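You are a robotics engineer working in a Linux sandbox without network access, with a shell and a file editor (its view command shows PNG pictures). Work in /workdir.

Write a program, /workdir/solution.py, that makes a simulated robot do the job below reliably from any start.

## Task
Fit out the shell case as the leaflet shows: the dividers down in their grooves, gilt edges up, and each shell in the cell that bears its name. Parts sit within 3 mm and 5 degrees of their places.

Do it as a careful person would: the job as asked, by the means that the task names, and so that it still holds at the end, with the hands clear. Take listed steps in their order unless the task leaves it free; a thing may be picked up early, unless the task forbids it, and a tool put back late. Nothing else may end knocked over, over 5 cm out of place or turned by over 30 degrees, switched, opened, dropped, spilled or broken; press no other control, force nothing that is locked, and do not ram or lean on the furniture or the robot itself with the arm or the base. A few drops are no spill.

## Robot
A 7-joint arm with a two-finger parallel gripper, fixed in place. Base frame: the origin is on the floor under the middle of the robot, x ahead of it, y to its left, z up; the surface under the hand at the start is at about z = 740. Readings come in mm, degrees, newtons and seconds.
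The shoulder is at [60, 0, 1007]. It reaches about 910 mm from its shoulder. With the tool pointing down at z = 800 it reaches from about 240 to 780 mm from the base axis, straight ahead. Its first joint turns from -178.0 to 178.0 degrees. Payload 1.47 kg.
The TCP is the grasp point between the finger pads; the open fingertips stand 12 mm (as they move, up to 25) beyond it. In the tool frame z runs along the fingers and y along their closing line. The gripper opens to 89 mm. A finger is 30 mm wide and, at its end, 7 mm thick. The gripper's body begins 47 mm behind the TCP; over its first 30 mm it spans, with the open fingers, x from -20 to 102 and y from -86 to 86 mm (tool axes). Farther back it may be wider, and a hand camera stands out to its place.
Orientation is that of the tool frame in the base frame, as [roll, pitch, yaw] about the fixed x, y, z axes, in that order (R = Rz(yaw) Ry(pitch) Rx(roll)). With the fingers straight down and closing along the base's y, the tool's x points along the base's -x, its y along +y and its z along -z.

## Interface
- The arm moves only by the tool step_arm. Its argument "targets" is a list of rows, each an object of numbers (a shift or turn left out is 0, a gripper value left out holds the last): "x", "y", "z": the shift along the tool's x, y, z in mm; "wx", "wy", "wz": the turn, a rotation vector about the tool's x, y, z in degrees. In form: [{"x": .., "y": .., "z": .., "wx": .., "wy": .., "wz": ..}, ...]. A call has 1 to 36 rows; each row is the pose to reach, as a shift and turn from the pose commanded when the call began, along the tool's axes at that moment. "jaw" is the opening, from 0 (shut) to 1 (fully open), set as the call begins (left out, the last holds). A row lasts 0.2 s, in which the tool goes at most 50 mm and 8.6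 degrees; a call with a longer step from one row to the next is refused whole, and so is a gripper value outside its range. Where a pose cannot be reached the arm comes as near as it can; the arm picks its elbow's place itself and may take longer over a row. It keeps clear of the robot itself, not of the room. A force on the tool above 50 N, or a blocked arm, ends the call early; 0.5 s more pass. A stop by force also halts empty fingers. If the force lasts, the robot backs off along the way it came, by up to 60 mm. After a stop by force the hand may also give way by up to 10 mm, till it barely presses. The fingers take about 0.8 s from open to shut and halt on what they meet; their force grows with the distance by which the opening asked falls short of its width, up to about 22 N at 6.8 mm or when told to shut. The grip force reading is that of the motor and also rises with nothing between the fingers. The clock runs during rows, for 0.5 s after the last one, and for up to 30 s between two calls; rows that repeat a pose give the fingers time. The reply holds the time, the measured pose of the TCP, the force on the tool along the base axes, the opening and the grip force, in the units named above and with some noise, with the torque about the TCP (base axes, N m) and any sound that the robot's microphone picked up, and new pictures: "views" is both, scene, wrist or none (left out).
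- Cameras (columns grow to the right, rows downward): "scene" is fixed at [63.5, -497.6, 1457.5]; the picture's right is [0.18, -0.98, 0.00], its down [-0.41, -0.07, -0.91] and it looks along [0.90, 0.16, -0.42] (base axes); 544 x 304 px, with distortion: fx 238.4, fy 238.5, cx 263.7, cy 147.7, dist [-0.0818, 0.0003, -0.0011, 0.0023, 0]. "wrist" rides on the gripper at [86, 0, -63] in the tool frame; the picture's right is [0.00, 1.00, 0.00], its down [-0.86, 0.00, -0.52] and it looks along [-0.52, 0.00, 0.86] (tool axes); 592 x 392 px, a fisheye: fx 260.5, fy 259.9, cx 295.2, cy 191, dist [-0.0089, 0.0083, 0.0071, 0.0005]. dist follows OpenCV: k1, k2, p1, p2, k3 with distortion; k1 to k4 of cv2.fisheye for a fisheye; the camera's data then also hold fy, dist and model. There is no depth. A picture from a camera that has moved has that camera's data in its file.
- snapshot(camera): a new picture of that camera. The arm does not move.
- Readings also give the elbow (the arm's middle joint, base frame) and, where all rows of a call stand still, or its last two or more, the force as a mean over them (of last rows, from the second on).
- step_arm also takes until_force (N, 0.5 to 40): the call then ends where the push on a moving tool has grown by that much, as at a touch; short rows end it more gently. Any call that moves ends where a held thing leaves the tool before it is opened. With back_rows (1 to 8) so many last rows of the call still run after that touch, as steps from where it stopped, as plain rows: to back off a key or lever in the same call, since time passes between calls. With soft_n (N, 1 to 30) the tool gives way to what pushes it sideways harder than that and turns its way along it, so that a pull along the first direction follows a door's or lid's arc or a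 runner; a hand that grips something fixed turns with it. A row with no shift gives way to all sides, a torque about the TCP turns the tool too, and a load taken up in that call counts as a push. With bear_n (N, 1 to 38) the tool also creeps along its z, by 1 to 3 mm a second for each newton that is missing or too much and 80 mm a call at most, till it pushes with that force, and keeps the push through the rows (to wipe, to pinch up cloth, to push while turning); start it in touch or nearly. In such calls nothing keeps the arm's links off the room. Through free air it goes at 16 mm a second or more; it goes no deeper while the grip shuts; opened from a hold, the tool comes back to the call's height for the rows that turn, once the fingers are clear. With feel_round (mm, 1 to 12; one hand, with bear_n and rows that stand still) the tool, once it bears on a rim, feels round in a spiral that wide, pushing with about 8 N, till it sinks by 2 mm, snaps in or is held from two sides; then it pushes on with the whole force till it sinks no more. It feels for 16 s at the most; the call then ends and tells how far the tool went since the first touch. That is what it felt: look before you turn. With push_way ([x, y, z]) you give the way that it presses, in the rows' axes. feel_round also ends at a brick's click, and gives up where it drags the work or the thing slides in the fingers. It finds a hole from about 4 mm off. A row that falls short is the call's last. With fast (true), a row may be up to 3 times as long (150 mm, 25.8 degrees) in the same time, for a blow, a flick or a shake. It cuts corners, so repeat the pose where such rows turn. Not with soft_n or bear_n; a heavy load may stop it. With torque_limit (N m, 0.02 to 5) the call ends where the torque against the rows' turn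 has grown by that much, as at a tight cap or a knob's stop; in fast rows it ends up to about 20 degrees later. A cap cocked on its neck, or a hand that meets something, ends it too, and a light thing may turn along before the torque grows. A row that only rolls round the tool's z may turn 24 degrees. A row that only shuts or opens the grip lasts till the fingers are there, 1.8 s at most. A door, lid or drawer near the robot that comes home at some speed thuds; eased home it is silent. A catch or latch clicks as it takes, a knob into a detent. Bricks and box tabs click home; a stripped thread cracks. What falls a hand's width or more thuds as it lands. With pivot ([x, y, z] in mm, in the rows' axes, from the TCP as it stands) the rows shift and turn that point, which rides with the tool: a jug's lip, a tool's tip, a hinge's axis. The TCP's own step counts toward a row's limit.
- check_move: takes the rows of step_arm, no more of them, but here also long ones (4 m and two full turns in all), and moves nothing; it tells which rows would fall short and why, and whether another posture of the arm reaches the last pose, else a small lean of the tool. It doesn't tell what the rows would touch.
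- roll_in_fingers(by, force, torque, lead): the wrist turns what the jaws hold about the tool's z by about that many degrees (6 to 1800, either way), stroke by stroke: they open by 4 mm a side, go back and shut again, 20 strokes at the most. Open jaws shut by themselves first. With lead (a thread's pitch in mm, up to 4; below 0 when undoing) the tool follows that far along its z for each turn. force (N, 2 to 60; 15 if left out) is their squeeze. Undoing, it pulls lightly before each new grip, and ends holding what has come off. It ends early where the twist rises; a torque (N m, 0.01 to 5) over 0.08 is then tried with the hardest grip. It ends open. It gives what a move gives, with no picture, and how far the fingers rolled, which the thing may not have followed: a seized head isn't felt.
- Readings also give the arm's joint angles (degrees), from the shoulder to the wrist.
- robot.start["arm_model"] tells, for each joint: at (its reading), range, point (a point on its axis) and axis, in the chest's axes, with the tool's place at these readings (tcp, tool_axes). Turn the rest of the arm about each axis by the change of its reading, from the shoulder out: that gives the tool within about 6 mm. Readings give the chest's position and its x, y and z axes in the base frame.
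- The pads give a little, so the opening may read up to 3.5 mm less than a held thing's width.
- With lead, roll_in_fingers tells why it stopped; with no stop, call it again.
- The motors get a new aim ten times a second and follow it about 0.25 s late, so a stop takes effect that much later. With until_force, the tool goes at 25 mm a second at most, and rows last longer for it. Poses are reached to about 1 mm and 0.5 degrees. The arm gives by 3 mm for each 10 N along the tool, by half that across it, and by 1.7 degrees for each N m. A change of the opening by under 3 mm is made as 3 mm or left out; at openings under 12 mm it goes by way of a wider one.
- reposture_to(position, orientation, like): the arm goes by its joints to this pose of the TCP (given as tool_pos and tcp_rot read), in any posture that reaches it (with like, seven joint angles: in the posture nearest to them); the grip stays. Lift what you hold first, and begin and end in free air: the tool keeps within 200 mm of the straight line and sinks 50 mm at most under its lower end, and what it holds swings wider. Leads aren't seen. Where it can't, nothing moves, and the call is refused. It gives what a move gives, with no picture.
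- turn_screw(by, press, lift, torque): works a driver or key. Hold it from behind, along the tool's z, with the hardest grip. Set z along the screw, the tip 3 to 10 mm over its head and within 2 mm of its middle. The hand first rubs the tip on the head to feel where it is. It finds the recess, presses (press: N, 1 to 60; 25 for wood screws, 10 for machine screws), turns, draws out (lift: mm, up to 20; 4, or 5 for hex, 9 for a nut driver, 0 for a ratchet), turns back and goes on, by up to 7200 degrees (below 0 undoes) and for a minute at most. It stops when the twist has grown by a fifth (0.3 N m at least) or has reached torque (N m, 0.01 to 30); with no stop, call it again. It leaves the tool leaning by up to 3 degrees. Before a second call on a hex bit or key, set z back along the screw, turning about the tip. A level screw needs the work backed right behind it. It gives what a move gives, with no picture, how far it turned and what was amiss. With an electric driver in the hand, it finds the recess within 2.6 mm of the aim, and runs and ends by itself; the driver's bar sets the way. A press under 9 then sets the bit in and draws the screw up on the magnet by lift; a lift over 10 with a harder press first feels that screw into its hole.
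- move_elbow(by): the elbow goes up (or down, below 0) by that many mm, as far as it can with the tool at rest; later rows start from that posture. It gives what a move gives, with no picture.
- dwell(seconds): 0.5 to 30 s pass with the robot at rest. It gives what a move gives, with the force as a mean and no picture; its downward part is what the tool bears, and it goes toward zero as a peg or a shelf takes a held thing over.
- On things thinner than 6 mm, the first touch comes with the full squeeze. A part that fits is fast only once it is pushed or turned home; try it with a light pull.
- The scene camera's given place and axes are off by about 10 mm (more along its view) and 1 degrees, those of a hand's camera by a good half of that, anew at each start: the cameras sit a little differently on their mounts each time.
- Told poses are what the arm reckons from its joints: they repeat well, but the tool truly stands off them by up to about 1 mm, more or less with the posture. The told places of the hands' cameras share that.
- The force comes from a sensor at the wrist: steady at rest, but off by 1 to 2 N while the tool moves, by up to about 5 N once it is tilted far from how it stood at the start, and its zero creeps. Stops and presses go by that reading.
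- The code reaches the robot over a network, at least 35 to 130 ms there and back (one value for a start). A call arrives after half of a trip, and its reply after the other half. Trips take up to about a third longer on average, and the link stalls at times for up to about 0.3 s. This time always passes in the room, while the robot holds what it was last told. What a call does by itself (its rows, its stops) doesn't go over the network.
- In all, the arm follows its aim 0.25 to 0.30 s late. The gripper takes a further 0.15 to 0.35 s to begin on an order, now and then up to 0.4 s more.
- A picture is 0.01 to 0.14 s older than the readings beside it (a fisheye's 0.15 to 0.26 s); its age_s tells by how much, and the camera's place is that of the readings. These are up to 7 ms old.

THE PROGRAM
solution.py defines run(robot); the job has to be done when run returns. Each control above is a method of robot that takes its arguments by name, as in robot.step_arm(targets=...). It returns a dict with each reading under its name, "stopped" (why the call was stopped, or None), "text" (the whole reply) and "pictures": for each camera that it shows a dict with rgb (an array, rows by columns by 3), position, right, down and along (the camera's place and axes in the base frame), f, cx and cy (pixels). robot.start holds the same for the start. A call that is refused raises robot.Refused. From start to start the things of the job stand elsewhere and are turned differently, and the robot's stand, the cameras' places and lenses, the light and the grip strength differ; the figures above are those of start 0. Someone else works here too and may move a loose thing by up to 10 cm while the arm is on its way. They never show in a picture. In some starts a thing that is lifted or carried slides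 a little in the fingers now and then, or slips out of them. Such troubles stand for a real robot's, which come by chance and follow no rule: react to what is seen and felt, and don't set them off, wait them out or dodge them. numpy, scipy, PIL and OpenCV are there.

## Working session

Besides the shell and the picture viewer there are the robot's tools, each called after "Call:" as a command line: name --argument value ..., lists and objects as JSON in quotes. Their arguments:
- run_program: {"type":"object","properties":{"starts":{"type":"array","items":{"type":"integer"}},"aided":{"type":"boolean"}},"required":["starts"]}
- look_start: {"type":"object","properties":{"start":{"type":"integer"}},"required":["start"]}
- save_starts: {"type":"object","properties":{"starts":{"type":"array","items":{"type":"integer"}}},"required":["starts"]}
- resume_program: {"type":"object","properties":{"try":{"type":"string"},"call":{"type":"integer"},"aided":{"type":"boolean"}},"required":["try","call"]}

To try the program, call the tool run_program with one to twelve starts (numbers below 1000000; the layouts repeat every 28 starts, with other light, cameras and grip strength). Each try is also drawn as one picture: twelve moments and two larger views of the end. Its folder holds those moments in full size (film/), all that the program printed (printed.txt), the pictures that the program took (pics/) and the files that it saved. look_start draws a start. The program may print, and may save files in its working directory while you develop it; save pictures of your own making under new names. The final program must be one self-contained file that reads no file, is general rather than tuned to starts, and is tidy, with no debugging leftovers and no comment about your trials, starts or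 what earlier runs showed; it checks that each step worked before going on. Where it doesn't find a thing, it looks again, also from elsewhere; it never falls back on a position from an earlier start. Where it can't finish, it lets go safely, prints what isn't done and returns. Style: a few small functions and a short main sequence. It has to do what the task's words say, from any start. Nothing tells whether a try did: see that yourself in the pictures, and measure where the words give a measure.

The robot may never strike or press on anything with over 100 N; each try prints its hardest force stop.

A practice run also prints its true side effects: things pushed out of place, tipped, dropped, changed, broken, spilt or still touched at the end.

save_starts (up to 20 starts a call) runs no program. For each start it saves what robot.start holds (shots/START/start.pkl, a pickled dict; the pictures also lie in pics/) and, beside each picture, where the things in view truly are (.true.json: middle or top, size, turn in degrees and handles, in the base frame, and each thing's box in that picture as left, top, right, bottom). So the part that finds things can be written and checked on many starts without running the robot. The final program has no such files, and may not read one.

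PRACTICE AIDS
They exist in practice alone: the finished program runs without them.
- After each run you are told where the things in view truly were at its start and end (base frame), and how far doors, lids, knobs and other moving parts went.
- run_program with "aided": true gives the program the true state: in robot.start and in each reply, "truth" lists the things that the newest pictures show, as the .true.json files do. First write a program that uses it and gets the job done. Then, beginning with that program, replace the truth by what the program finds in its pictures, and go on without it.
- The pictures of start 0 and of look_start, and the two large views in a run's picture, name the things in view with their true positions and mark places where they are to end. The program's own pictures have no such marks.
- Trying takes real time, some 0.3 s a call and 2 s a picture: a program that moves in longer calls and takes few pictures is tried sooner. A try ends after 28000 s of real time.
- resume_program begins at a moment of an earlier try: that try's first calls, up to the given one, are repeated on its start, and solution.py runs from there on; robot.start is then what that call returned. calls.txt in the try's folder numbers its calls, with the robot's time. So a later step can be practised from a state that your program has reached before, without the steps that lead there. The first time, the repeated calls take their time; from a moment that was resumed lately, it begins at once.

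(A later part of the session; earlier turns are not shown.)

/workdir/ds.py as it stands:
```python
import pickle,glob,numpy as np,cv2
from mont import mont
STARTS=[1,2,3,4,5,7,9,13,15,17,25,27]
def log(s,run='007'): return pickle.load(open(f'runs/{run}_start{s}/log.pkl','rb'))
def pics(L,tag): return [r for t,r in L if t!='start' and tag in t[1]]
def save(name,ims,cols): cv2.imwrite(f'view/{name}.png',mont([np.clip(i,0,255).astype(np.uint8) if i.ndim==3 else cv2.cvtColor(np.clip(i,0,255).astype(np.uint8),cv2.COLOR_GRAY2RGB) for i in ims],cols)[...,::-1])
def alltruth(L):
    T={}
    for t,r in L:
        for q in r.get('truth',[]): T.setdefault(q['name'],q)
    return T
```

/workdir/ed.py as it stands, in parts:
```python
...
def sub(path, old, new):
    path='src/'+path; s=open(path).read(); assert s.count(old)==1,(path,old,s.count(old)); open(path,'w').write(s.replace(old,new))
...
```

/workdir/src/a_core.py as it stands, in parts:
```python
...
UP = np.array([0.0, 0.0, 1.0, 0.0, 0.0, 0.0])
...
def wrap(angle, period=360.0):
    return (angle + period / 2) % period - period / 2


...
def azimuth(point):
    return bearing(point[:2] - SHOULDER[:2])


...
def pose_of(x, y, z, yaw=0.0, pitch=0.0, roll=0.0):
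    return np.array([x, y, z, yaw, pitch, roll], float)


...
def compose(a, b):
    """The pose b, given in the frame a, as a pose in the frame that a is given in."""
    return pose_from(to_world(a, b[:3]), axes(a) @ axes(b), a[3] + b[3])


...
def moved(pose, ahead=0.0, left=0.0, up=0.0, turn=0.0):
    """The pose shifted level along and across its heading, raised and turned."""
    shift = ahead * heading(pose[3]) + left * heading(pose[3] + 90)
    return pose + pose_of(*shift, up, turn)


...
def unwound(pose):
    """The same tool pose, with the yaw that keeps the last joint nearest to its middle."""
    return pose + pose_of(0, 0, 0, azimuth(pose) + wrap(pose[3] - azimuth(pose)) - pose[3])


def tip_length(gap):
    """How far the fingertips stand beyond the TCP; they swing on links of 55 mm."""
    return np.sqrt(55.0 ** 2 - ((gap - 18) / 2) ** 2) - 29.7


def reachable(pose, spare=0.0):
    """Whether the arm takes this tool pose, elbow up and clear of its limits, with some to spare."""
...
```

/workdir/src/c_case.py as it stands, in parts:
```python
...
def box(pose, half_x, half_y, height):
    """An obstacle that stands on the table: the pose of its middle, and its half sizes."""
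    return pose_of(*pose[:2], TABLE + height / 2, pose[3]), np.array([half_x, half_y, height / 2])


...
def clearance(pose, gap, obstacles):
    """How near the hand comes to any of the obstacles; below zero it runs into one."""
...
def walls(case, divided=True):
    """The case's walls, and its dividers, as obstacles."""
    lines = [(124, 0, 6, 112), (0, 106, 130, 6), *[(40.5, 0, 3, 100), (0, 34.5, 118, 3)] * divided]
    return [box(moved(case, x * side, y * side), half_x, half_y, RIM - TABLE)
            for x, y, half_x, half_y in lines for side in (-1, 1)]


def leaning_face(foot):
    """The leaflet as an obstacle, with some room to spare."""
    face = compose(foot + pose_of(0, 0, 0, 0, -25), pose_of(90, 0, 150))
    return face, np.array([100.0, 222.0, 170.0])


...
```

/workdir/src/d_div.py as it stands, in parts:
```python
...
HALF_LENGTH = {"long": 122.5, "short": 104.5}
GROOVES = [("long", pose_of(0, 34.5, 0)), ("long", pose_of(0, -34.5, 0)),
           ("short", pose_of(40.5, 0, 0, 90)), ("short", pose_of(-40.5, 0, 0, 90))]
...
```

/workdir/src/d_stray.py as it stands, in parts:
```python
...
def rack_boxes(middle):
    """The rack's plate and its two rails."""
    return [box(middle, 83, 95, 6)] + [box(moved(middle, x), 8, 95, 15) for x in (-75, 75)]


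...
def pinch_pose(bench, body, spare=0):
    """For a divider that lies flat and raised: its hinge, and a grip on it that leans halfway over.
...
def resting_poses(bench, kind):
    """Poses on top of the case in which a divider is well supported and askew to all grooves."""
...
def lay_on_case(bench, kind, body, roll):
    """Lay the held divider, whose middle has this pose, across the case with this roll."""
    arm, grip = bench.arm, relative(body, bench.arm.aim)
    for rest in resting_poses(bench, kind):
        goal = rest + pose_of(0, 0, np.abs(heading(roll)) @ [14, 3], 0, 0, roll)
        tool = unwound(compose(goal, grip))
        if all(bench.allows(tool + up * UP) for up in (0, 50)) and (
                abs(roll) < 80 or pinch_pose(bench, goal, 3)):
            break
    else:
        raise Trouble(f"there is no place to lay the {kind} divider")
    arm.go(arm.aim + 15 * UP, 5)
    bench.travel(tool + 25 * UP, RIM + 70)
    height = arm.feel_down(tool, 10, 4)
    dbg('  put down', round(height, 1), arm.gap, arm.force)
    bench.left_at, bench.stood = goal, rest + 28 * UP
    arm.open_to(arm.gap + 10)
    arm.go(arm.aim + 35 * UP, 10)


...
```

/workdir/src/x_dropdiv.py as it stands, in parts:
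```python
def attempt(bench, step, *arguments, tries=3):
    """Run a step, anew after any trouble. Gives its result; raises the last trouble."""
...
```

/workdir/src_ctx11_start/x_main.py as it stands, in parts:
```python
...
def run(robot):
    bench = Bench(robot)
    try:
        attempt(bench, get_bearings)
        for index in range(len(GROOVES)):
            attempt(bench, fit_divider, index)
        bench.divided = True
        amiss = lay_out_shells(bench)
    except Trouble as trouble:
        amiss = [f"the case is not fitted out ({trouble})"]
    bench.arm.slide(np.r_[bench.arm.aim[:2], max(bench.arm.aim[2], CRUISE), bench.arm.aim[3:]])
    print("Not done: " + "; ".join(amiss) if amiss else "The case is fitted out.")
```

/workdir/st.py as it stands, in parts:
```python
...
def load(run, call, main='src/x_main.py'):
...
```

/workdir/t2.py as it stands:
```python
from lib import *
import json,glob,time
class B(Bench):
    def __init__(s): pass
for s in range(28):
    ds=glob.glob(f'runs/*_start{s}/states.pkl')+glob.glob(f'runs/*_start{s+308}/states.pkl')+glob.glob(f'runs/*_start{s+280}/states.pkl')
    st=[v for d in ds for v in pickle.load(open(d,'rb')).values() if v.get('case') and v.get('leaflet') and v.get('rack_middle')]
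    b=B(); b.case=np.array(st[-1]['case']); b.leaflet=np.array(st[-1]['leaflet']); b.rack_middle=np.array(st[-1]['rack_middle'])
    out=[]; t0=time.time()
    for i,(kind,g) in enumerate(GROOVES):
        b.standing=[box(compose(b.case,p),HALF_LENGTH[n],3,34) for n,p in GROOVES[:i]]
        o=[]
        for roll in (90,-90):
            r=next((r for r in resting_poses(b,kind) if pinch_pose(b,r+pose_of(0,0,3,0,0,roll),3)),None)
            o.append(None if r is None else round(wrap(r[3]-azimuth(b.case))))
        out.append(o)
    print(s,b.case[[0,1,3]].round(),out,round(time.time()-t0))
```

```bash
cd /workdir && cat src/g_fallen.py src/h_place.py
```

```text
# ---------------------------------------------------------------- shells that have slipped out

def cover_grips(bench, shell, cover, top):
    """Ways to grip what covers these points up to this height: cost, gap, least gap, tool pose.

    The deeper the upright fingers get and the more room they have, the less it costs.
    """
    middle, obstacles = cover.mean(axis=0), surroundings(bench, shell)
    floor = FLOOR if in_case(bench.case, middle) else TABLE
    levels = ((floor + 1, 0), (TABLE + 16.5, 3), (RIM - 6.5, 6), (RIM + 2.5, 10))
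    for turn, ahead in itertools.product(range(-90, 90, 10), (0, -7, 7)):
        frame = moved(pose_of(*middle[:2], 0, aligned(bench.case, azimuth(middle))[3] + turn), ahead)
        spots = to_local(frame, cover)
        spots = spots[np.abs(spots[:, 0]) < 15.5]
        right, left = (spots[side > side.max() - 1.5] for side in (-spots[:, 1], spots[:, 1]))
        width = left[:, 1].max() - right[:, 1].min()
        askew = max(left[:, 0].min() - right[:, 0].max(), right[:, 0].min() - left[:, 0].max(), 0)
        fair = 30 * askew / max(width, 1) + 0.1 * width + 0.3 * abs(ahead)
        for level, high in (item for item in levels if item[0] < top - 3):
            for room, aside, tight in ((12, 0, 0), (7, 0, 1), (7, 2, 2), (7, -2, 2), (3, 0, 3),
                                       (3, 2, 5), (3, -2, 5), (0, 0, 6), (-3, 0, 9)):
                tool = moved(frame, 0, left[:, 1].max() - width / 2 + aside, level + tip_length(width))
                gaps = list(itertools.takewhile(lambda gap: clearance(tool, gap, obstacles) > 0.5,
                                                np.arange(min(width + room, FULL_GAP), 0, -6)))
                if gaps and gaps[-1] < max(width - 14, 6):
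                    tool = reachable_turn(bench, tool, gaps[0])
                    if tool is not None:
                        yield fair + high + tight, gaps[0], gaps[-1], tool
                    break


def reachable_turn(bench, tool, gap):
    """The tool pose, or its twin with the fingers swapped, if the arm can come down on it."""
    twins = sorted(map(unwound, (tool, compose(tool, pose_of(0, 0, 0, 180)))),
                   key=lambda twin: abs(twin[3] - azimuth(twin)))
    return next((twin for twin in twins
                 if bench.allows(twin, gap) and bench.allows(twin + 50 * UP, gap)), None)


def lift_out(bench, shell, gap, least, tool):
    """Grip the shell from this tool pose, and lay it on a bare place of the table."""
    arm = bench.arm
    goals = (reachable_turn(bench, pose_of(*spot[:2], TABLE + tip_length(gap), tool[3]), gap)
             for spot in free_spots(bench, shell, tool))
    goal = next((goal for goal in goals if goal is not None), None)
    if goal is None:
        raise Trouble(f"there is no bare place for the {shell.name}")
    arm.open_to(gap)
    bench.travel(np.r_[tool[:2], RIM + 30 + tip_length(gap), tool[3:]], CRUISE)
    for last in (False, True):
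        if arm.slide(tool, 1.5, until_force=4):
            arm.slide(arm.aim + 0.7 * UP)
        bench.taken_at = arm.aim
        arm.open_to(least)
        dbg('  snatch', shell.name, 'tips', round(tool[2] - tip_length(gap) - FLOOR), 'short', round(arm.pose[2] - tool[2], 1), 'gap', round(gap), 'least', round(least), 'got', arm.gap, arm.holding, arm.force)
        if last or not arm.holding or arm.pose[2] < tool[2] + 6:
            break
        arm.open_to(min(arm.gap + 6, gap))
    if not arm.holding:
        arm.open_to(min(arm.gap + 4, gap))
        withdraw(arm)
        return
    bench.in_hand, hanging = shell, arm.pose[2] - FLOOR
    arm.go(arm.aim + 12 * UP, 3, until_force=5)
    arm.go(arm.aim + 33 * UP, 8)
    bench.travel(np.r_[goal[:2], TABLE + hanging + 15, goal[3:]], arm.aim[2])
    set_down(bench, goal, pose_of(*goal[:2], TABLE))


def rake(bench, shell, cover):
    """Push the shell toward the middle of its cell, with the back of a finger that starts at a wall."""
    arm, spots = bench.arm, to_local(bench.case, cover)[:, :2]
    middle, half = cell_middle(bench.case, cover.mean(axis=0)), CELL / 2 - 3
    off = (spots.min(axis=0) + spots.max(axis=0)) / 2 - middle
    depth = RIM - FLOOR - min(shell.height - 12, 8)
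    lean = np.degrees(np.arcsin((depth + 3) / FULL_GAP))
    for axis in np.argsort(-np.abs(off)):
        out = np.eye(2)[axis] * np.sign(off[axis])
        spot = np.where(out, out * (half - 1.2), np.clip(off, 17 - half, half - 17)) + middle
        finger = compose(bench.case, pose_of(*spot, -depth, bearing(out) - 90, 0, lean))
        start = compose(finger, pose_of(0, FULL_GAP / 2, tip_length(FULL_GAP)))
        start = reachable_turn(bench, start, FULL_GAP)
        if start is None or abs(off[axis]) < 1.5:
            continue
        bench.travel(start + 32 * UP, CRUISE)
        arm.slide(start, 1.5, until_force=6)
        height = arm.pose[2] - start[2]
        room = half[axis] - abs(off[axis]) - np.ptp(spots[:, axis]) / 2
        way = min(abs(off[axis]), 20) + (0.5 if height > 1 else max(room - 8, 0))
        dbg('  rake', shell.name, axis, off, 'room', round(room, 1), 'h', round(height, 1), 'way', round(way, 1))
        path = np.linspace(arm.aim, arm.aim - pose_of(*way * heading(finger[3] + 90), 0), 12)
        arm.follow(path, **{"bear_n": 4} if height > 1 else {"until_force": 3})
        withdraw(arm)
        off[axis] = 0


def finger_at(finger, gap):
    """The tool pose that has the end of its right pad at this pose."""
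    return compose(finger, pose_of(0, gap / 2, tip_length(gap)))


def pries(bench, shell, cover):
    """Ways to set a finger down beside the shell, the other one beyond the opposite wall.

    Each is the room beside the shell, the gap, the tool pose, and the foot of that wall.
    """
    middle, obstacles = cell_middle(bench.case, cover.mean(axis=0)), surroundings(bench, shell)
    for turn in range(0, 360, 90):
        frame = compose(bench.case, pose_of(*middle, FLOOR - RIM, turn))
        spots, half = to_local(frame, cover), np.roll(CELL, turn // 90) / 2 - 3
        edge = spots[spots[:, 1] < spots[:, 1].min() + 4].mean(axis=0)[0]
        along, room = np.clip(edge, 16.5 - half[0], half[0] - 16.5), spots[:, 1].min() + half[1]
        for lean, gap in itertools.product((0, 6, 12, 19), range(50, 90, 3)):
            back = 15 + 29 * np.tan(np.radians(lean))
            finger = moved(frame, along, max(back, room - 4) - half[1]) + pose_of(0, 0, 0, 0, 0, lean)
            tools = [finger_at(moved(finger, 0, y), gap) for y in (0, 2 * half[1] - np.ptp(spots[:, 1]) - max(back, room - 4))]
            if (np.ptp(spots[:, 1]) + back < 2 * half[1] and to_local(frame, tools[0][:3])[1] + gap / 2 > half[1] + 6
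                    and all(clearance(tool, gap, obstacles) > 0.5 for tool in tools)):
                tool = reachable_turn(bench, tools[0], gap)
                if tool is not None:
                    yield room - back, gap, tool, moved(frame, along, half[1])
                    break


def pry_up(bench, shell, gap, tool, wall):
    """Push the shell against the wall and raise its near edge, till both fingers get at its faces."""
    arm, way = bench.arm, pose_of(*heading(wall[3] + 90), 0)
    arm.open_to(gap)
    bench.travel(tool + 32 * UP, CRUISE)
    rest = arm.force
    for _ in range(4):
        arm.slide(np.r_[arm.aim[:2], tool[2] - 2, tool[3:]], 1.5, until_force=4)
        dbg('  down', round(arm.pose[2] - tool[2], 1), arm.force - rest)
        if arm.pose[2] < tool[2] + 1.5:
            break
        start = arm.aim
        arm.follow(np.linspace(start, start + 6 * way, 7), bear_n=3)
        arm.slide(start + 2 * UP)
    arm.slide(arm.aim + 0.5 * UP)
    arm.slide(arm.aim + 25 * way, 1, until_force=2.5)
    dbg('  push', to_local(wall, arm.pose[:3]) - [0, gap / 2, 0], arm.force - rest, arm.gap); PEEK(arm, shell, 'pushed')
    top = np.r_[arm.aim[:2], RIM + 2 + tip_length(shell.height), tool[3], 0, 0]
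    for part in (0.5, 1):
        arm.follow(np.linspace(arm.aim, arm.aim + part * (np.r_[arm.aim[:2], top[2:]] - arm.aim), 19)[1:], bear_n=3, push_way=(way[:3] @ tool_axes(arm.aim)).tolist())
        dbg('  lift', to_local(wall, arm.pose[:3]) - [0, gap / 2, 0], arm.force - rest, arm.gap, arm.reply['stopped']); PEEK(arm, shell, 'lifted')
    goal = arm.aim - (to_local(wall, arm.aim[:3])[1] + shell.height / 2) * way
    for pose, width in zip(np.linspace(arm.aim, goal, 5)[1:], np.linspace(gap, shell.height, 5)[1:]):
        arm.open_to(width, pose)
        PEEK(arm, shell, 'closing')
    arm.open_to(0)
    dbg('  pried', arm.gap, arm.holding, arm.force - rest)


def fish_out(bench, shell, lie, cover, tries):
    """Take one step toward getting the shell away from the case: grip it, or rake it free."""
    top = FLOOR + shell.height if lie != "askew" or tries % 4 else np.inf
    ways = sorted(cover_grips(bench, shell, cover, top), key=lambda way: way[0])
    if in_case(bench.case, cover.mean(axis=0)) and (tries % 2 or not ways):
        rake(bench, shell, cover)
    elif ways:
        lift_out(bench, shell, *ways[tries // 4 % len(ways)][1:])
    else:
        raise Trouble(f"there is no way to take hold of the {shell.name}")


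def hinged(axis, pitch, gap, back=0.0):
    """The tool pose that leans by the pitch and has its pads, near their tips, on the axis."""
    return compose(axis + pose_of(0, 0, 0, 0, pitch), pose_of(-back, 0, tip_length(gap) - 7))


def fits(bench, shell, tools, gap):
    """Whether the hand can take these poses on the table, and rise from them."""
    obstacles = surroundings(bench, shell)
    return all(bench.allows(tool, gap) and bench.allows(tool + 60 * UP, gap)
               and clearance(tool, gap, obstacles) > 0.5 for tool in tools)


def rim_grip(bench, shell, pose):
    """For a shell on its back: the grip by its rim that leans back, and the tool pose; or None.

    The shell is to stand on the edge behind the fingers, which had best be a broad one.
    """
    def broad(grip):
        spots = to_local(grip.middle, shell.outline)
        return np.ptp(spots[spots[:, 0] < spots[:, 0].min() + 1, 1])

    grips = [Grip(shell, turn, 0) for turn in range(0, 360, 18)]
    grips = [grip for grip in grips if not grip.skew and grip.square]
    for grip in grips:
        axis = unwound(compose(pose + (shell.height - 2) * UP, grip.middle))
        tool = hinged(axis, -33, grip.width)
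        if broad(grip) > 0.7 * max(map(broad, grips)) and fits(bench, shell, [tool], grip.span + 14):
            return grip, tool
    return None


def wall_stand(bench, shell, grip):
    """Where the held shell can stand on edge, its back to the case's wall: the axis of the grip."""
    height = TABLE - to_local(grip.middle, shell.outline)[:, 0].min()
    stands = []
    for turn, along in itertools.product(range(0, 360, 90), (0, 35, -35, 65, -65)):
        facing = np.r_[bench.case[:2], height, bench.case[3] + turn, 0, 0]
        stands.append(unwound(moved(facing, -OUTSIDE[turn % 180 // 90] - shell.height + 2, along)))
    for axis in sorted(stands, key=lambda axis: distance(axis, bench.shells[shell])):
        tools = [hinged(axis, pitch, grip.width, 8) for pitch in (-15, 20, 55)]
        tools += [hinged(moved(axis, -50), pitch, grip.width) for pitch in (-15, 55)]
        if fits(bench, shell, tools, grip.width + 8) and all(
                distance(moved(axis, -back), pose) > 55 for back in (0, 50)
                for other, pose in bench.shells.items()
                if other is not shell and not in_case(bench.case, pose[:3])):
            return axis
    raise Trouble(f"there is no room to turn the {shell.name} over")


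def turn_over(bench, shell, grip, tool):
    """Turn the shell over in two quarter turns; between them it stands on edge against the case."""
    arm = bench.arm
    find_case(bench)
    axis, back = wall_stand(bench, shell, grip), max(24 - shell.height, 0)
    arm.open_to(grip.span + 14)
    bench.travel(tool + 40 * UP, CRUISE)
    if arm.feel_down(tool, 0) > 2:
        raise Trouble(f"the fingers came down on something by the {shell.name}")
    close_on(bench, grip.width - 9, f"the {shell.name}")
    bench.in_hand, width = shell, arm.gap
    stand = hinged(axis, 55, width)
    bench.travel(moved(stand, -8, up=15), CRUISE)
    arm.feel_down(moved(stand, -8), 4, 2.5)
    dbg('  stand', arm.pose - moved(stand, -8), arm.gap)
    stand[2] = arm.pose[2] + 1
    arm.go(moved(stand, -8))
    arm.slide(moved(stand, 2), 1, until_force=2)
    dbg('  wall', relative(stand * [1, 1, 1, 1, 0, 0], arm.pose)[:3], arm.force)
    axis = axis + np.r_[(arm.pose - hinged(axis, 55, width))[:3], 0, 0, 0] - 0.7 * UP
    bench.leave(np.r_[axis[:2], TABLE, axis[3:]])
    arm.open_to(width + 3, hinged(axis, 55, width))
    PEEK(arm, shell, 'opened')
    arm.follow([hinged(axis, pitch, width, back * (55 - pitch) / 70) for pitch in np.linspace(55, -15, 11)[1:]])
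    PEEK(arm, shell, 'swung')
    close_on(bench, grip.width - 9, f"the {shell.name}")
    bench.in_hand = shell
    axis = moved(axis, -50)
    arm.go(moved(arm.aim, -8, up=8))
    arm.go(hinged(axis + 15 * UP, 55, width, back))
    PEEK(arm, shell, 'turned')
    set_down(bench, hinged(axis - 8 * UP, 55, width, back), np.r_[moved(axis, -8)[:2], TABLE, axis[3:]])


def roll_over(bench, shell, cover):
    """Roll a shell that lies on its side by a sixth of a turn, always the same way. False if stuck."""
    arm, middle = bench.arm, cover.mean(axis=0)
    axis = aligned(pose_of(*middle, bearing(np.linalg.svd(cover - middle, False)[2][0])), bench.roll_axis)
    spots = to_local(axis, cover)
    flanks = spots[np.abs(spots[:, 0]) < 15, 1]
    width, bench.roll_axis = np.ptp(flanks), axis[3]
    axis = moved(np.r_[axis[:2], TABLE + width / 2, axis[3:]], left=flanks.min() + width / 2)
    for turn in sorted((0, 180), key=lambda turn: abs(wrap(axis[3] + turn - azimuth(axis)))):
        start, end = (unwound(compose(axis + pose_of(0, 0, 0, 0, 0, roll), pose_of(0, 0, 0, turn)))
                      for roll in (-22, 35))
        beyond = (width / 2 - (width / 2 + 10) * np.sin(np.radians(22))) / np.cos(np.radians(22))
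        start, end = (compose(pose, (tip_length(width) - beyond) * UP) for pose in (start, end))
        if fits(bench, shell, [start + 2 * UP, end + 6 * UP], width + 6):
            arm.open_to(width + 6)
            bench.travel(compose(start, 35 * UP), CRUISE)
            arm.go(compose(start, 3 * UP), 8)
            ground = arm.feel_down(compose(start, 3 * UP) - 3 * UP, 3, 2)
            arm.go(start + ground * UP + 0.3 * UP)
            close_on(bench, 0, f"the {shell.name}")
            bench.in_hand = shell
            dbg('  roll', shell.name, 'w', round(width, 1), 'got', arm.gap, 'ground', round(ground, 1))
            arm.go(arm.aim + 8 * UP, 4)
            arm.go(end + 9 * UP)
            arm.feel_down(end, 3, 2)
            bench.leave(pose_of(*axis[:2], TABLE))
            arm.open_to(arm.gap + 6, arm.aim + 2.5 * UP)
            arm.go(compose(arm.aim, 25 * UP), 8)
            withdraw(arm)
            return True
    return False


def right_shell(bench, shell, lie, pose, cover):
    """Take one step toward having a fallen shell on the table lie the right way up."""
    if lie == "back" and rim_grip(bench, shell, pose):
        turn_over(bench, shell, *rim_grip(bench, shell, pose))
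    elif lie == "back":
        return restage(bench, shell, pose, rim_grip)
    elif not roll_over(bench, shell, cover):
        return restage(bench, shell, pose, lambda *_: True)
    return True


# ---------------------------------------------------------------- each shell to its place

def survey(bench):
    """Look over the table from all stations, and note where each of the shells shows best."""
    views = [bench.look_from(pose) for pose in STATIONS]

    def spot(shell):
        return best_of(spot_shell(view, shell, bench.case, list(bench.shells.values())) for view in views)

    for shell in sorted(SHELLS, key=lambda shell: -spot(shell)[0]):
        bench.shells[shell] = spot(shell)[1]


def hiding_places(bench, shell):
    """Where to look for the shell: its last place, then the likeliest nearby, then all over."""
    tried = [pose for other, pose in bench.shells.items() if other is not shell]
    form = shell.upset() if shell in bench.fallen else shell
    yield bench.shells[shell]
    views = [bench.look_down(bench.shells[shell], 260), find_case(bench)]
    for count in range(5):
        if count == 2:
            views += [bench.look_from(pose) for pose in STATIONS]
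        score, spot = best_of(spot_shell(view, form, bench.case, tried) for view in views)
        dbg('  spot', shell.name, round(score, 2), spot[:2])
        if score > 0.12 or count >= 2:
            tried.append(spot)
            yield spot
        if count == 3:
            tried = []


def lies_upright(bench, view, shell, seen):
    least = 0.6 if shell not in bench.fallen else 0.85 if shell.rolls else 0.72
    if seen.score < 0.15 or seen.share < least or not 0.92 < seen.size < 1.055:
        return False
    if shell.name != "olive":
        return True
    back = speckles(view, shell, seen.pose)
    first = bench.backs.setdefault(shell, back)
    return cv2.matchTemplate(back, first[3:-3, 5:-5], cv2.TM_CCOEFF_NORMED).max() > 0.5


def view_shell(bench, shell):
    """Look straight down on the shell's place; gives how it lies, its pose, and what it covers."""
    view = bench.look_down(bench.shells[shell], 170)
    if in_case(bench.case, bench.shells[shell][:3]) and not sees_case(bench, view):
        find_case(bench)
        view = bench.look_down(bench.shells[shell], 170)
    near = bench.shells[shell]
    near = pose_of(*near[:2], FLOOR if in_case(bench.case, near[:3]) else TABLE)
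    seen = measure_shell(view, shell, near, bench.case)
    dbg(' see', shell.name, np.round(seen[:3], 2).tolist(), seen.pose[:4])
    if lies_upright(bench, view, shell, seen):
        return "upright", seen.pose, to_world(seen.pose, shell.outline)
    if shell not in bench.fallen and not in_case(bench.case, near[:3]):
        return None, seen.pose if seen.score > 0.08 else near, None
    if not shell.rolls:
        seen = measure_shell(view, shell.upset(), near, bench.case)
        dbg(' back', shell.name, np.round(seen[:3], 2).tolist(), seen.pose[:4])
        if seen.score > 0.15 and seen.share > 0.7 and 0.95 < seen.size < 1.06:
            return "back", seen.pose, to_world(seen.pose, shell.outline)
    cover = silhouette(bench, view, shell.upset(), near)
    dbg(' cover', shell.name, len(cover), len(cover) and cover.mean(axis=0))
    if not 250 < len(cover) < 3200:
        return None, near, None
    return "askew", np.r_[cover.mean(axis=0)[:2], seen.pose[2:]], cover


def locate_shell(bench, shell):
    """Find and measure the shell; gives how it lies, its pose, and the points that it covers."""
    bench.arm.open_to(FULL_GAP)
    last = bench.shells[shell]
    for place in hiding_places(bench, shell):
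        for _ in range(3):
            bench.shells[shell] = place
            lie, place, cover = view_shell(bench, shell)
            if distance(place, bench.shells[shell]) < 10:
                break
        bench.shells[shell] = place if lie else last
        if lie:
            bench.fallen |= {shell} if lie != "upright" else set()
            return lie, place, cover
    bench.fallen.add(shell)
    raise Trouble(f"the {shell.name} is not to be seen")


def place_shell(bench, shell):
    """Move the shell until it is seen in its place. True if it was there already."""
    draws = tries = 0
    for moves in range(30):
        lie, pose, cover = locate_shell(bench, shell)
        place, upright = shell_place(bench.case, shell), lie == "upright"
        shift, twist = distance(pose, place), abs(wrap(pose[3] - place[3]))
        t = truth(bench.arm, shell.name); dbg('LIE', shell.name, lie, t and (t['tilt'], t['centre']))
        if upright and in_case(bench.case, pose[:3]): dbg('OFF', shell.name, relative(place, pose)[:2], round(wrap(pose[3] - place[3]), 1))
        if upright and shift < 2.1 + 0.08 * draws and twist < 3 + 0.2 * draws:
            return moves == 0
        if upright and shift < 25 and (shell.wide or twist < 40):
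            lay = {"whelk": -2.3, "cowrie": 0 if twist > 3.5 else LAY}.get(shell.name, LAY)
            draw_shell(bench, shell, pose, shell_place(bench.case, shell, lay), draws // 3)
            draws = min(draws + 1, 6)
        elif upright and (grip := direct_grip(bench, shell, pose)):
            take_shell(bench, shell, pose, grip)
            lay_in_cell(bench, shell, grip)
        elif in_case(bench.case, pose[:3]) or not (
                restage(bench, shell, pose, direct_grip) if upright
                else right_shell(bench, shell, lie, pose, cover)):
            fish_out(bench, shell, lie, cover, tries)
            tries += 1
    raise Trouble(f"the {shell.name} does not stay in its place")
```

```bash
cd /workdir && cat lib.py | head -40; cat build.sh; ./build.sh src/x_main.py; time python t2.py
```

```text
import glob
for f in sorted(glob.glob('src/[a-w]_*.py')): exec(compile(open(f).read(),f,'exec'))
from ds import *
np.set_printoptions(precision=2,suppress=True,linewidth=200)
Z=np.zeros(6)
def tpose(r,name,z=None):
    t=[q for q in r['truth'] if name in q['name']][0]
    return pose_of(*t['centre'][:2],t['centre'][2] if z is None else z,t['yaw'])
def dbg(*a): print(*a)
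def RL(run,s):
    L=log(s,run); return {t[0]:(t[1],r) for t,r in L if t!='start'}
def VV(r): return View(r,r['mount'])
def draw(v,pts,col=(255,0,0),im=None,k=2):
    if im is None: im=cv2.resize(np.clip(v.rgb,0,255).astype(np.uint8),None,fx=k,fy=k,interpolation=cv2.INTER_CUBIC)
    for p in v.project(np.array(pts)): cv2.circle(im,(int(round((p[0]+.5)*k-.5)),int(round((p[1]+.5)*k-.5))),1,col,-1)
    return im
#!/bin/bash
cd /workdir; cat src/[a-w]_*.py $1 src/dev.py > solution.py; python3 -m py_compile solution.py
0 [447. 205.  93.] [[5, 5], [5, 5], [-10, -10], [-10, -10]] 3
1 [568. 158. 173.] [[20, 20], [20, 20], [50, None], [80, None]] 14
2 [625. 143. 190.] [[41, 41], [41, 41], [None, None], [None, None]] 15
3 [389.  75.  94.] [[6, 6], [6, 6], [6, 6], [6, -24]] 2
4 [594. 304. 268.] [[-1, -1], [-1, -1], [-16, -46], [-16, -46]] 7
5 [494. 273. 180.] [[13, 13], [13, 13], [43, None], [73, None]] 13
6 [595. 209. 271.] [[-5, -5], [-5, -5], [-5, -5], [-5, -5]] 1
7 [605.  -1. 270.] [[-15, -15], [-15, -15], [15, -15], [15, -15]] 2
8 [428. 341. 270.] [[3, 3], [3, 3], [-27, -27], [-27, -27]] 5
9 [542. 297. 263.] [[6, 6], [6, 6], [-24, -24], [-24, -54]] 7
10 [554. 250. 270.] [[3, 3], [3, 3], [-12, -12], [-12, -12]] 3
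11 [551. 139. 271.] [[0, 0], [0, 0], [0, 0], [0, 0]] 0
12 [515. 120. 259.] [[4, 4], [4, 4], [-11, -11], [-11, -11]] 3
13 [463. 261. 179.] [[11, 11], [11, 11], [41, 41], [41, None]] 9
14 [545. 154. 266.] [[-7, -7], [-7, -7], [-7, -7], [-7, -7]] 0
15 [566.  -1. 276.] [[-9, -9], [-9, -9], [-9, -9], [21, -9]] 2
16 [604. 150. 270.] [[-1, -1], [-1, -1], [-1, -1], [-1, -1]] 0
17 [556. 145. 271.] [[0, 0], [0, 0], [0, 0], [0, 0]] 0
18 [548. 256. 268.] [[0, 0], [0, 0], [-15, -15], [-15, -15]] 4
19 [553. 200. 270.] [[-7, -7], [-7, -7], [-7, -7], [-7, -7]] 0
20 [574. 300. 263.] [[-7, -7], [-7, -7], [-22, -52], [-22, -52]] 7
21 [547. 321. 175.] [[6, 6], [6, 6], [66, 36], [None, 36]] 9
22 [473.  49. 185.] [[43, 43], [43, 43], [73, -77], [73, -77]] 13
23 [608. 140. 272.] [[2, 2], [2, 2], [2, 2], [2, 2]] 1
24 [602. 221.   2.] [[25, 25], [25, 25], [None, None], [None, None]] 14
25 [508. 200. 271.] [[7, 7], [7, 7], [-8, -8], [-8, -8]] 3
26 [558. 245.  90.] [[4, 4], [4, 4], [-11, -11], [-11, -11]] 3
27 [627.   5. 271.] [[-14, -14], [-14, -14], [16, -14], [16, -14]] 2
real	2m24.551s
user	2m23.422s
sys	0m0.197s
```

```bash
cd /workdir && cat > t3.py <<'EOF'
from lib import *
import json,glob,time,sys
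class B(Bench):
    def __init__(s): pass
def why(bench, body, spare=3):
    side = np.sign(body[5])
    around = walls(bench.case, False) + bench.standing + rack_boxes(bench.rack_middle)
    hinge = moved(np.r_[body[:4], 0, 48 * side], 0, 14 * side, -1)
    out=[]
    for pitch, turn in itertools.product((0, 15, 30), (0, 180)):
        tool = unwound(compose(hinge, compose(pose_of(0, 0, 2, turn, pitch), tip_length(52) * UP)))
        way = [compose(tool, up * UP) for up in (0, 15, 45)]
        out.append((pitch, all(reachable(p,spare) for p in way), all(clearance(p,52,[leaning_face(bench.leaflet)])>0 for p in way), min(clearance(p, 52, around) for p in way)))
    return out
for s in (2,24,1):
    ds=glob.glob(f'runs/*_start{s}/states.pkl')+glob.glob(f'runs/*_start{s+308}/states.pkl')+glob.glob(f'runs/*_start{s+280}/states.pkl')
    st=[v for d in ds for v in pickle.load(open(d,'rb')).values() if v.get('case') and v.get('leaflet') and v.get('rack_middle')]
    b=B(); b.case=np.array(st[-1]['case']); b.leaflet=np.array(st[-1]['leaflet']); b.rack_middle=np.array(st[-1]['rack_middle'])
    i=2; kind='short'
    b.standing=[box(compose(b.case,p),HALF_LENGTH[n],3,34) for n,p in GROOVES[:i]]
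    rests=list(resting_poses(b,kind))
    for roll in (90,-90):
        d=collections.defaultdict(list)
        for r in rests:
            for p,a,l,c in why(b,r+pose_of(0,0,3,0,0,roll)):
                d[round(wrap(r[3]-azimuth(b.case)))].append((p,a,l,c))
        for k,v in d.items():
            v=np.array(v,float); ok=(v[:,1]>0)&(v[:,2]>0)
            print(s,roll,k,len(v)//6,'reach',v[:,1].sum(),'leaf',v[:,2].sum(),'both',ok.sum(),'best clear',[round(v[ok&(v[:,0]==p),3].max(initial=-99),1) for p in (0,15,30)], 'any', v[:,3].max().round(1))
EOF
time python t3.py
```

```text
2 90 41 38 reach 71.0 leaf 182.0 both 71 best clear [np.float64(-1.3), np.float64(-2.6), np.float64(-2.3)] any 2.5
2 90 -49 38 reach 53.0 leaf 228.0 both 53 best clear [np.float64(-1.3), np.float64(-0.2), np.float64(-99.0)] any 2.5
2 90 56 69 reach 61.0 leaf 314.0 both 61 best clear [np.float64(-2.2), np.float64(-1.2), np.float64(-2.7)] any 7.0
2 90 -64 69 reach 36.0 leaf 414.0 both 36 best clear [np.float64(-1.7), np.float64(-99.0), np.float64(-99.0)] any 7.0
2 90 71 155 reach 59.0 leaf 676.0 both 59 best clear [np.float64(-99.0), np.float64(-1.6), np.float64(-1.7)] any 10.8
2 90 -79 155 reach 0.0 leaf 930.0 both 0 best clear [np.float64(-99.0), np.float64(-99.0), np.float64(-99.0)] any 10.8
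2 -90 41 38 reach 59.0 leaf 228.0 both 59 best clear [np.float64(-1.3), np.float64(-0.2), np.float64(-99.0)] any 2.5
2 -90 -49 38 reach 51.0 leaf 194.0 both 51 best clear [np.float64(-1.3), np.float64(-2.6), np.float64(-2.8)] any 2.5
2 -90 56 69 reach 63.0 leaf 414.0 both 63 best clear [np.float64(-1.7), np.float64(-99.0), np.float64(-99.0)] any 7.0
2 -90 -64 69 reach 36.0 leaf 324.0 both 36 best clear [np.float64(-99.0), np.float64(-1.2), np.float64(-2.7)] any 7.0
2 -90 71 155 reach 9.0 leaf 930.0 both 9 best clear [np.float64(0.4), np.float64(-99.0), np.float64(-99.0)] any 10.8
2 -90 -79 155 reach 24.0 leaf 695.0 both 24 best clear [np.float64(-99.0), np.float64(-1.6), np.float64(-2.3)] any 10.8
24 90 25 38 reach 109.0 leaf 199.0 both 109 best clear [np.float64(-1.3), np.float64(-0.4), np.float64(-2.3)] any 2.5
24 90 40 69 reach 128.0 leaf 348.0 both 128 best clear [np.float64(-1.7), np.float64(-1.2), np.float64(-2.7)] any 7.0
24 90 55 155 reach 154.0 leaf 771.0 both 154 best clear [np.float64(3.2), np.float64(-1.6), np.float64(-1.7)] any 10.8
24 90 -65 38 reach 19.0 leaf 228.0 both 19 best clear [np.float64(-2.8), np.float64(-99.0), np.float64(-99.0)] any 2.5
24 90 -80 69 reach 0.0 leaf 414.0 both 0 best clear [np.float64(-99.0), np.float64(-99.0), np.float64(-99.0)] any 7.0
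24 90 85 155 reach 9.0 leaf 775.0 both 9 best clear [np.float64(-99.0), np.float64(-99.0), np.float64(3.0)] any 10.8
24 -90 25 38 reach 104.0 leaf 228.0 both 104 best clear [np.float64(-1.3), np.float64(-0.2), np.float64(-2.3)] any 2.5
24 -90 40 69 reach 121.0 leaf 414.0 both 121 best clear [np.float64(-1.7), np.float64(-1.9), np.float64(-99.0)] any 7.0
24 -90 55 155 reach 155.0 leaf 930.0 both 155 best clear [np.float64(3.2), np.float64(-99.0), np.float64(-99.0)] any 10.8
24 -90 -65 38 reach 24.0 leaf 203.0 both 24 best clear [np.float64(-1.3), np.float64(-2.6), np.float64(-2.8)] any 2.5
24 -90 -80 69 reach 9.0 leaf 362.0 both 9 best clear [np.float64(-99.0), np.float64(-1.2), np.float64(-2.7)] any 7.0
24 -90 85 155 reach 0.0 leaf 930.0 both 0 best clear [np.float64(-99.0), np.float64(-99.0), np.float64(-99.0)] any 10.8
1 90 20 38 reach 157.0 leaf 216.0 both 157 best clear [np.float64(-1.3), np.float64(-0.4), np.float64(-2.3)] any 2.5
1 90 35 69 reach 228.0 leaf 389.0 both 228 best clear [np.float64(-1.7), np.float64(4.2), np.float64(0.5)] any 7.0
1 90 50 155 reach 385.0 leaf 866.0 both 385 best clear [np.float64(3.2), np.float64(10.8), np.float64(-1.7)] any 10.8
1 90 -70 38 reach 7.0 leaf 228.0 both 7 best clear [np.float64(-4.5), np.float64(-99.0), np.float64(-99.0)] any 2.5
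1 90 80 155 reach 190.0 leaf 890.0 both 190 best clear [np.float64(3.2), np.float64(10.8), np.float64(3.0)] any 10.8
1 90 -85 69 reach 0.0 leaf 414.0 both 0 best clear [np.float64(-99.0), np.float64(-99.0), np.float64(-99.0)] any 7.0
1 -90 20 38 reach 119.0 leaf 228.0 both 119 best clear [np.float64(-1.3), np.float64(-0.2), np.float64(-2.3)] any 2.5
1 -90 35 69 reach 134.0 leaf 414.0 both 134 best clear [np.float64(-1.7), np.float64(4.0), np.float64(-5.5)] any 7.0
1 -90 50 155 reach 166.0 leaf 930.0 both 166 best clear [np.float64(3.2), np.float64(4.0), np.float64(-99.0)] any 10.8
1 -90 -70 38 reach 60.0 leaf 211.0 both 60 best clear [np.float64(-1.3), np.float64(-0.4), np.float64(2.5)] any 2.5
1 -90 80 155 reach 0.0 leaf 930.0 both 0 best clear [np.float64(-99.0), np.float64(-99.0), np.float64(-99.0)] any 10.8
1 -90 -85 69 reach 70.0 leaf 389.0 both 70 best clear [np.float64(-2.2), np.float64(4.2), np.float64(7.0)] any 7.0
real	1m13.186s
user	1m13.171s
sys	0m0.060s
```

```bash
cd /workdir && cat > e1.py <<'EOF'
from ed import *
sub('d_stray.py','''    for rest in resting_poses(bench, kind):
        goal = rest''','''    for spare, rest in itertools.product((3, 0.5), resting_poses(bench, kind)):
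        goal = rest''')
sub('d_stray.py','pinch_pose(bench, goal, 3)','pinch_pose(bench, goal, spare)')
sub('x_main.py','attempt(bench, fit_divider, index)','attempt(bench, fit_divider, index, tries=6)')
sub('x_dropdiv.py','tries=4','tries=7')
EOF
python e1.py; ./build.sh src/x_dropdiv.py
```

```text
(no output)
```

Call:
run_program --starts '[11,5,7,9]' --aided true

```text
start 11: the program ran to its end; ended at 1117 s after 722 calls; force stops 0; side effects: none; picture: runs/045_start11/film.png
truly, at the start (base frame, mm): shell case middle [552.0, 139.0, 757.0], turned -89.0 degrees; long divider middle [538.0, 483.0, 760.0], turned -12.0 degrees; long divider middle [528.0, 436.0, 760.0], turned -12.0 degrees; short divider middle [519.0, 389.0, 760.0], turned -12.0 degrees; short divider middle [509.0, 342.0, 760.0], turned -12.0 degrees; small scallop shell middle [403.0, -186.0, 747.0], turned -81.0 degrees; small whelk shell middle [744.0, 248.0, 753.0], turned -128.0 degrees; small cockle shell middle [724.0, 37.0, 750.0], turned -146.0 degrees; small cowrie shell middle [517.0, -72.0, 750.0], turned 28.0 degrees; small red starfish middle [623.0, -137.0, 747.0], turned -140.0 degrees; small moon snail shell middle [593.0, -254.0, 750.0], turned 92.0 degrees; small turret shell middle [739.0, -38.0, 749.0], turned 13.0 degrees; small urchin shell middle [744.0, -134.0, 751.0], turned 132.0 degrees; small olive shell middle [375.0, 177.0, 750.0], turned 15.0 degrees; divider block middle [523.0, 413.0, 747.0], turned -12.0 degrees
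truly, at the end (base frame, mm): shell case middle [552.0, 139.0, 757.0], turned -89.0 degrees; long divider middle [586.0, 139.0, 760.0], turned 91.0 degrees; long divider middle [517.0, 139.0, 760.0], turned 91.0 degrees; short divider middle [585.0, 91.0, 788.0], turned 15.0 degrees; short divider middle [588.0, 86.0, 788.0], turned 15.0 degrees; small scallop shell middle [403.0, -186.0, 747.0], turned -81.0 degrees; small whelk shell middle [744.0, 248.0, 753.0], turned -128.0 degrees; small cockle shell middle [724.0, 37.0, 750.0], turned -146.0 degrees; small cowrie shell middle [517.0, -72.0, 750.0], turned 28.0 degrees; small red starfish middle [623.0, -137.0, 747.0], turned -140.0 degrees; small moon snail shell middle [593.0, -254.0, 750.0], turned 92.0 degrees; small turret shell middle [739.0, -38.0, 749.0], turned 13.0 degrees; small urchin shell middle [744.0, -134.0, 751.0], turned 132.0 degrees; small olive shell middle [375.0, 177.0, 750.0], turned 15.0 degrees; shell case leaflet middle [896.0, 168.0, 873.0], turned -88.0 degrees; divider block middle [524.0, 415.0, 747.0], turned -12.0 degrees
FAILED the divider does not go into its groove

start 5: the program ran to its end; ended at 1360 s after 803 calls; force stops 0; side effects: none; picture: runs/045_start5/film.png
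truly, at the start (base frame, mm): shell case middle [495.0, 272.0, 757.0], turned -180.0 degrees; long divider middle [440.0, 593.0, 760.0], turned -3.0 degrees; long divider middle [437.0, 545.0, 760.0], turned -3.0 degrees; short divider middle [435.0, 498.0, 760.0], turned -3.0 degrees; short divider middle [432.0, 450.0, 760.0], turned -3.0 degrees; small scallop shell middle [470.0, -87.0, 747.0], turned -52.0 degrees; small whelk shell middle [678.0, 197.0, 753.0], turned -118.0 degrees; small cockle shell middle [643.0, 48.0, 750.0], turned 84.0 degrees; small cowrie shell middle [383.0, 10.0, 750.0], turned -73.0 degrees; small red starfish middle [750.0, -18.0, 747.0], turned 170.0 degrees; small moon snail shell middle [555.0, 23.0, 750.0], turned 80.0 degrees; small turret shell middle [703.0, 98.0, 749.0], turned 86.0 degrees; small urchin shell middle [566.0, -166.0, 751.0], turned 41.0 degrees; small olive shell middle [441.0, 87.0, 750.0], turned -111.0 degrees; divider block middle [436.0, 522.0, 747.0], turned -3.0 degrees; shell case leaflet middle [888.0, 267.0, 873.0], turned -90.0 degrees
truly, at the end (base frame, mm): shell case middle [495.0, 272.0, 757.0], turned -180.0 degrees; long divider middle [495.0, 237.0, 760.0], turned 0.0 degrees; long divider middle [494.0, 306.0, 760.0], turned 0.0 degrees; short divider middle [454.0, 272.0, 760.0], turned 90.0 degrees; short divider middle [535.0, 272.0, 760.0], turned 90.0 degrees; small scallop shell middle [470.0, -87.0, 747.0], turned -52.0 degrees; small whelk shell middle [678.0, 197.0, 753.0], turned -118.0 degrees; small cockle shell middle [643.0, 48.0, 750.0], turned 84.0 degrees; small cowrie shell middle [383.0, 10.0, 750.0], turned -73.0 degrees; small red starfish middle [750.0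, -18.0, 747.0], turned 170.0 degrees; small moon snail shell middle [555.0, 23.0, 750.0], turned 80.0 degrees; small turret shell middle [703.0, 98.0, 749.0], turned 86.0 degrees; small urchin shell middle [566.0, -166.0, 751.0], turned 41.0 degrees; small olive shell middle [441.0, 87.0, 750.0], turned -111.0 degrees; divider block middle [437.0, 518.0, 747.0], turned -3.0 degrees; shell case leaflet middle [888.0, 267.0, 873.0], turned -90.0 degrees

start 7: the program ran to its end; ended at 1111 s after 717 calls; force stops 0; side effects: none; picture: runs/045_start7/film.png
truly, at the start (base frame, mm): shell case middle [605.0, 0.0, 757.0], turned -90.0 degrees; long divider middle [553.0, 331.0, 760.0], turned 8.0 degrees; long divider middle [560.0, 283.0, 760.0], turned 8.0 degrees; short divider middle [567.0, 236.0, 760.0], turned 8.0 degrees; short divider middle [574.0, 188.0, 760.0], turned 8.0 degrees; small scallop shell middle [830.0, -319.0, 747.0], turned -6.0 degrees; small whelk shell middle [630.0, -299.0, 753.0], turned 5.0 degrees; small cockle shell middle [795.0, -186.0, 750.0], turned 119.0 degrees; small cowrie shell middle [399.0, -282.0, 750.0], turned -137.0 degrees; small red starfish middle [679.0, -204.0, 747.0], turned 78.0 degrees; small moon snail shell middle [759.0, -388.0, 750.0], turned -11.0 degrees; small turret shell middle [425.0, -83.0, 749.0], turned -41.0 degrees; small urchin shell middle [562.0, -360.0, 751.0], turned -156.0 degrees; small olive shell middle [772.0, -87.0, 750.0], turned -34.0 degrees
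truly, at the end (base frame, mm): shell case middle [605.0, 0.0, 757.0], turned -90.0 degrees; long divider middle [639.0, 0.0, 760.0], turned -90.0 degrees; long divider middle [570.0, 0.0, 760.0], turned -90.0 degrees; short divider middle [571.0, 63.0, 788.0], turned -15.0 degrees; short divider middle [571.0, 57.0, 788.0], turned -15.0 degrees; small scallop shell middle [830.0, -319.0, 747.0], turned -6.0 degrees; small cockle shell middle [795.0, -186.0, 750.0], turned 119.0 degrees; small cowrie shell middle [399.0, -282.0, 750.0], turned -137.0 degrees; small red starfish middle [679.0, -204.0, 747.0], turned 78.0 degrees; small moon snail shell middle [759.0, -388.0, 750.0], turned -11.0 degrees; small turret shell middle [425.0, -83.0, 749.0], turned -41.0 degrees; small olive shell middle [772.0, -87.0, 750.0], turned -34.0 degrees; divider block middle [563.0, 262.0, 747.0], turned 8.0 degrees; shell case leaflet middle [955.0, -54.0, 873.0], turned -91.0 degrees
FAILED the divider does not go into its groove

start 9: the program ran to its end; ended at 789 s after 429 calls; force stops 0; side effects: none; picture: runs/045_start9/film.png
truly, at the start (base frame, mm): shell case middle [541.0, 297.0, 757.0], turned -97.0 degrees; long divider middle [505.0, 659.0, 760.0], turned 4.0 degrees; long divider middle [508.0, 611.0, 760.0], turned 4.0 degrees; short divider middle [511.0, 563.0, 760.0], turned 4.0 degrees; short divider middle [515.0, 515.0, 760.0], turned 4.0 degrees; small scallop shell middle [728.0, 305.0, 747.0], turned -166.0 degrees; small whelk shell middle [326.0, -125.0, 753.0], turned 5.0 degrees; small cockle shell middle [536.0, -38.0, 750.0], turned 157.0 degrees; small cowrie shell middle [721.0, -121.0, 750.0], turned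 121.0 degrees; small red starfish middle [455.0, 8.0, 747.0], turned -106.0 degrees; small moon snail shell middle [727.0, 146.0, 750.0], turned 61.0 degrees; small turret shell middle [713.0, 41.0, 749.0], turned 101.0 degrees; small urchin shell middle [553.0, 105.0, 751.0], turned 61.0 degrees; small olive shell middle [622.0, -92.0, 750.0], turned 27.0 degrees
truly, at the end (base frame, mm): shell case middle [541.0, 297.0, 757.0], turned -97.0 degrees; long divider middle [576.0, 293.0, 760.0], turned 83.0 degrees; long divider middle [533.0, 476.0, 743.0], turned 4.0 degrees; short divider middle [512.0, 560.0, 760.0], turned 4.0 degrees; short divider middle [516.0, 512.0, 760.0], turned 4.0 degrees; small scallop shell middle [728.0, 305.0, 747.0], turned -166.0 degrees; small whelk shell middle [326.0, -125.0, 753.0], turned 5.0 degrees; small cockle shell middle [536.0, -38.0, 750.0], turned 157.0 degrees; small cowrie shell middle [721.0, -121.0, 750.0], turned 121.0 degrees; small red starfish middle [455.0, 8.0, 747.0], turned -106.0 degrees; small moon snail shell middle [727.0, 146.0, 750.0], turned 61.0 degrees; small turret shell middle [713.0, 41.0, 749.0], turned 101.0 degrees; small urchin shell middle [553.0, 105.0, 751.0], turned 61.0 degrees; small olive shell middle [622.0, -92.0, 750.0], turned 27.0 degrees; divider block middle [510.0, 584.0, 747.0], turned 4.0 degrees; shell case leaflet middle [909.0, 312.0, 873.0], turned -89.0 degrees
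FAILED the fingers did not get the long divider
```

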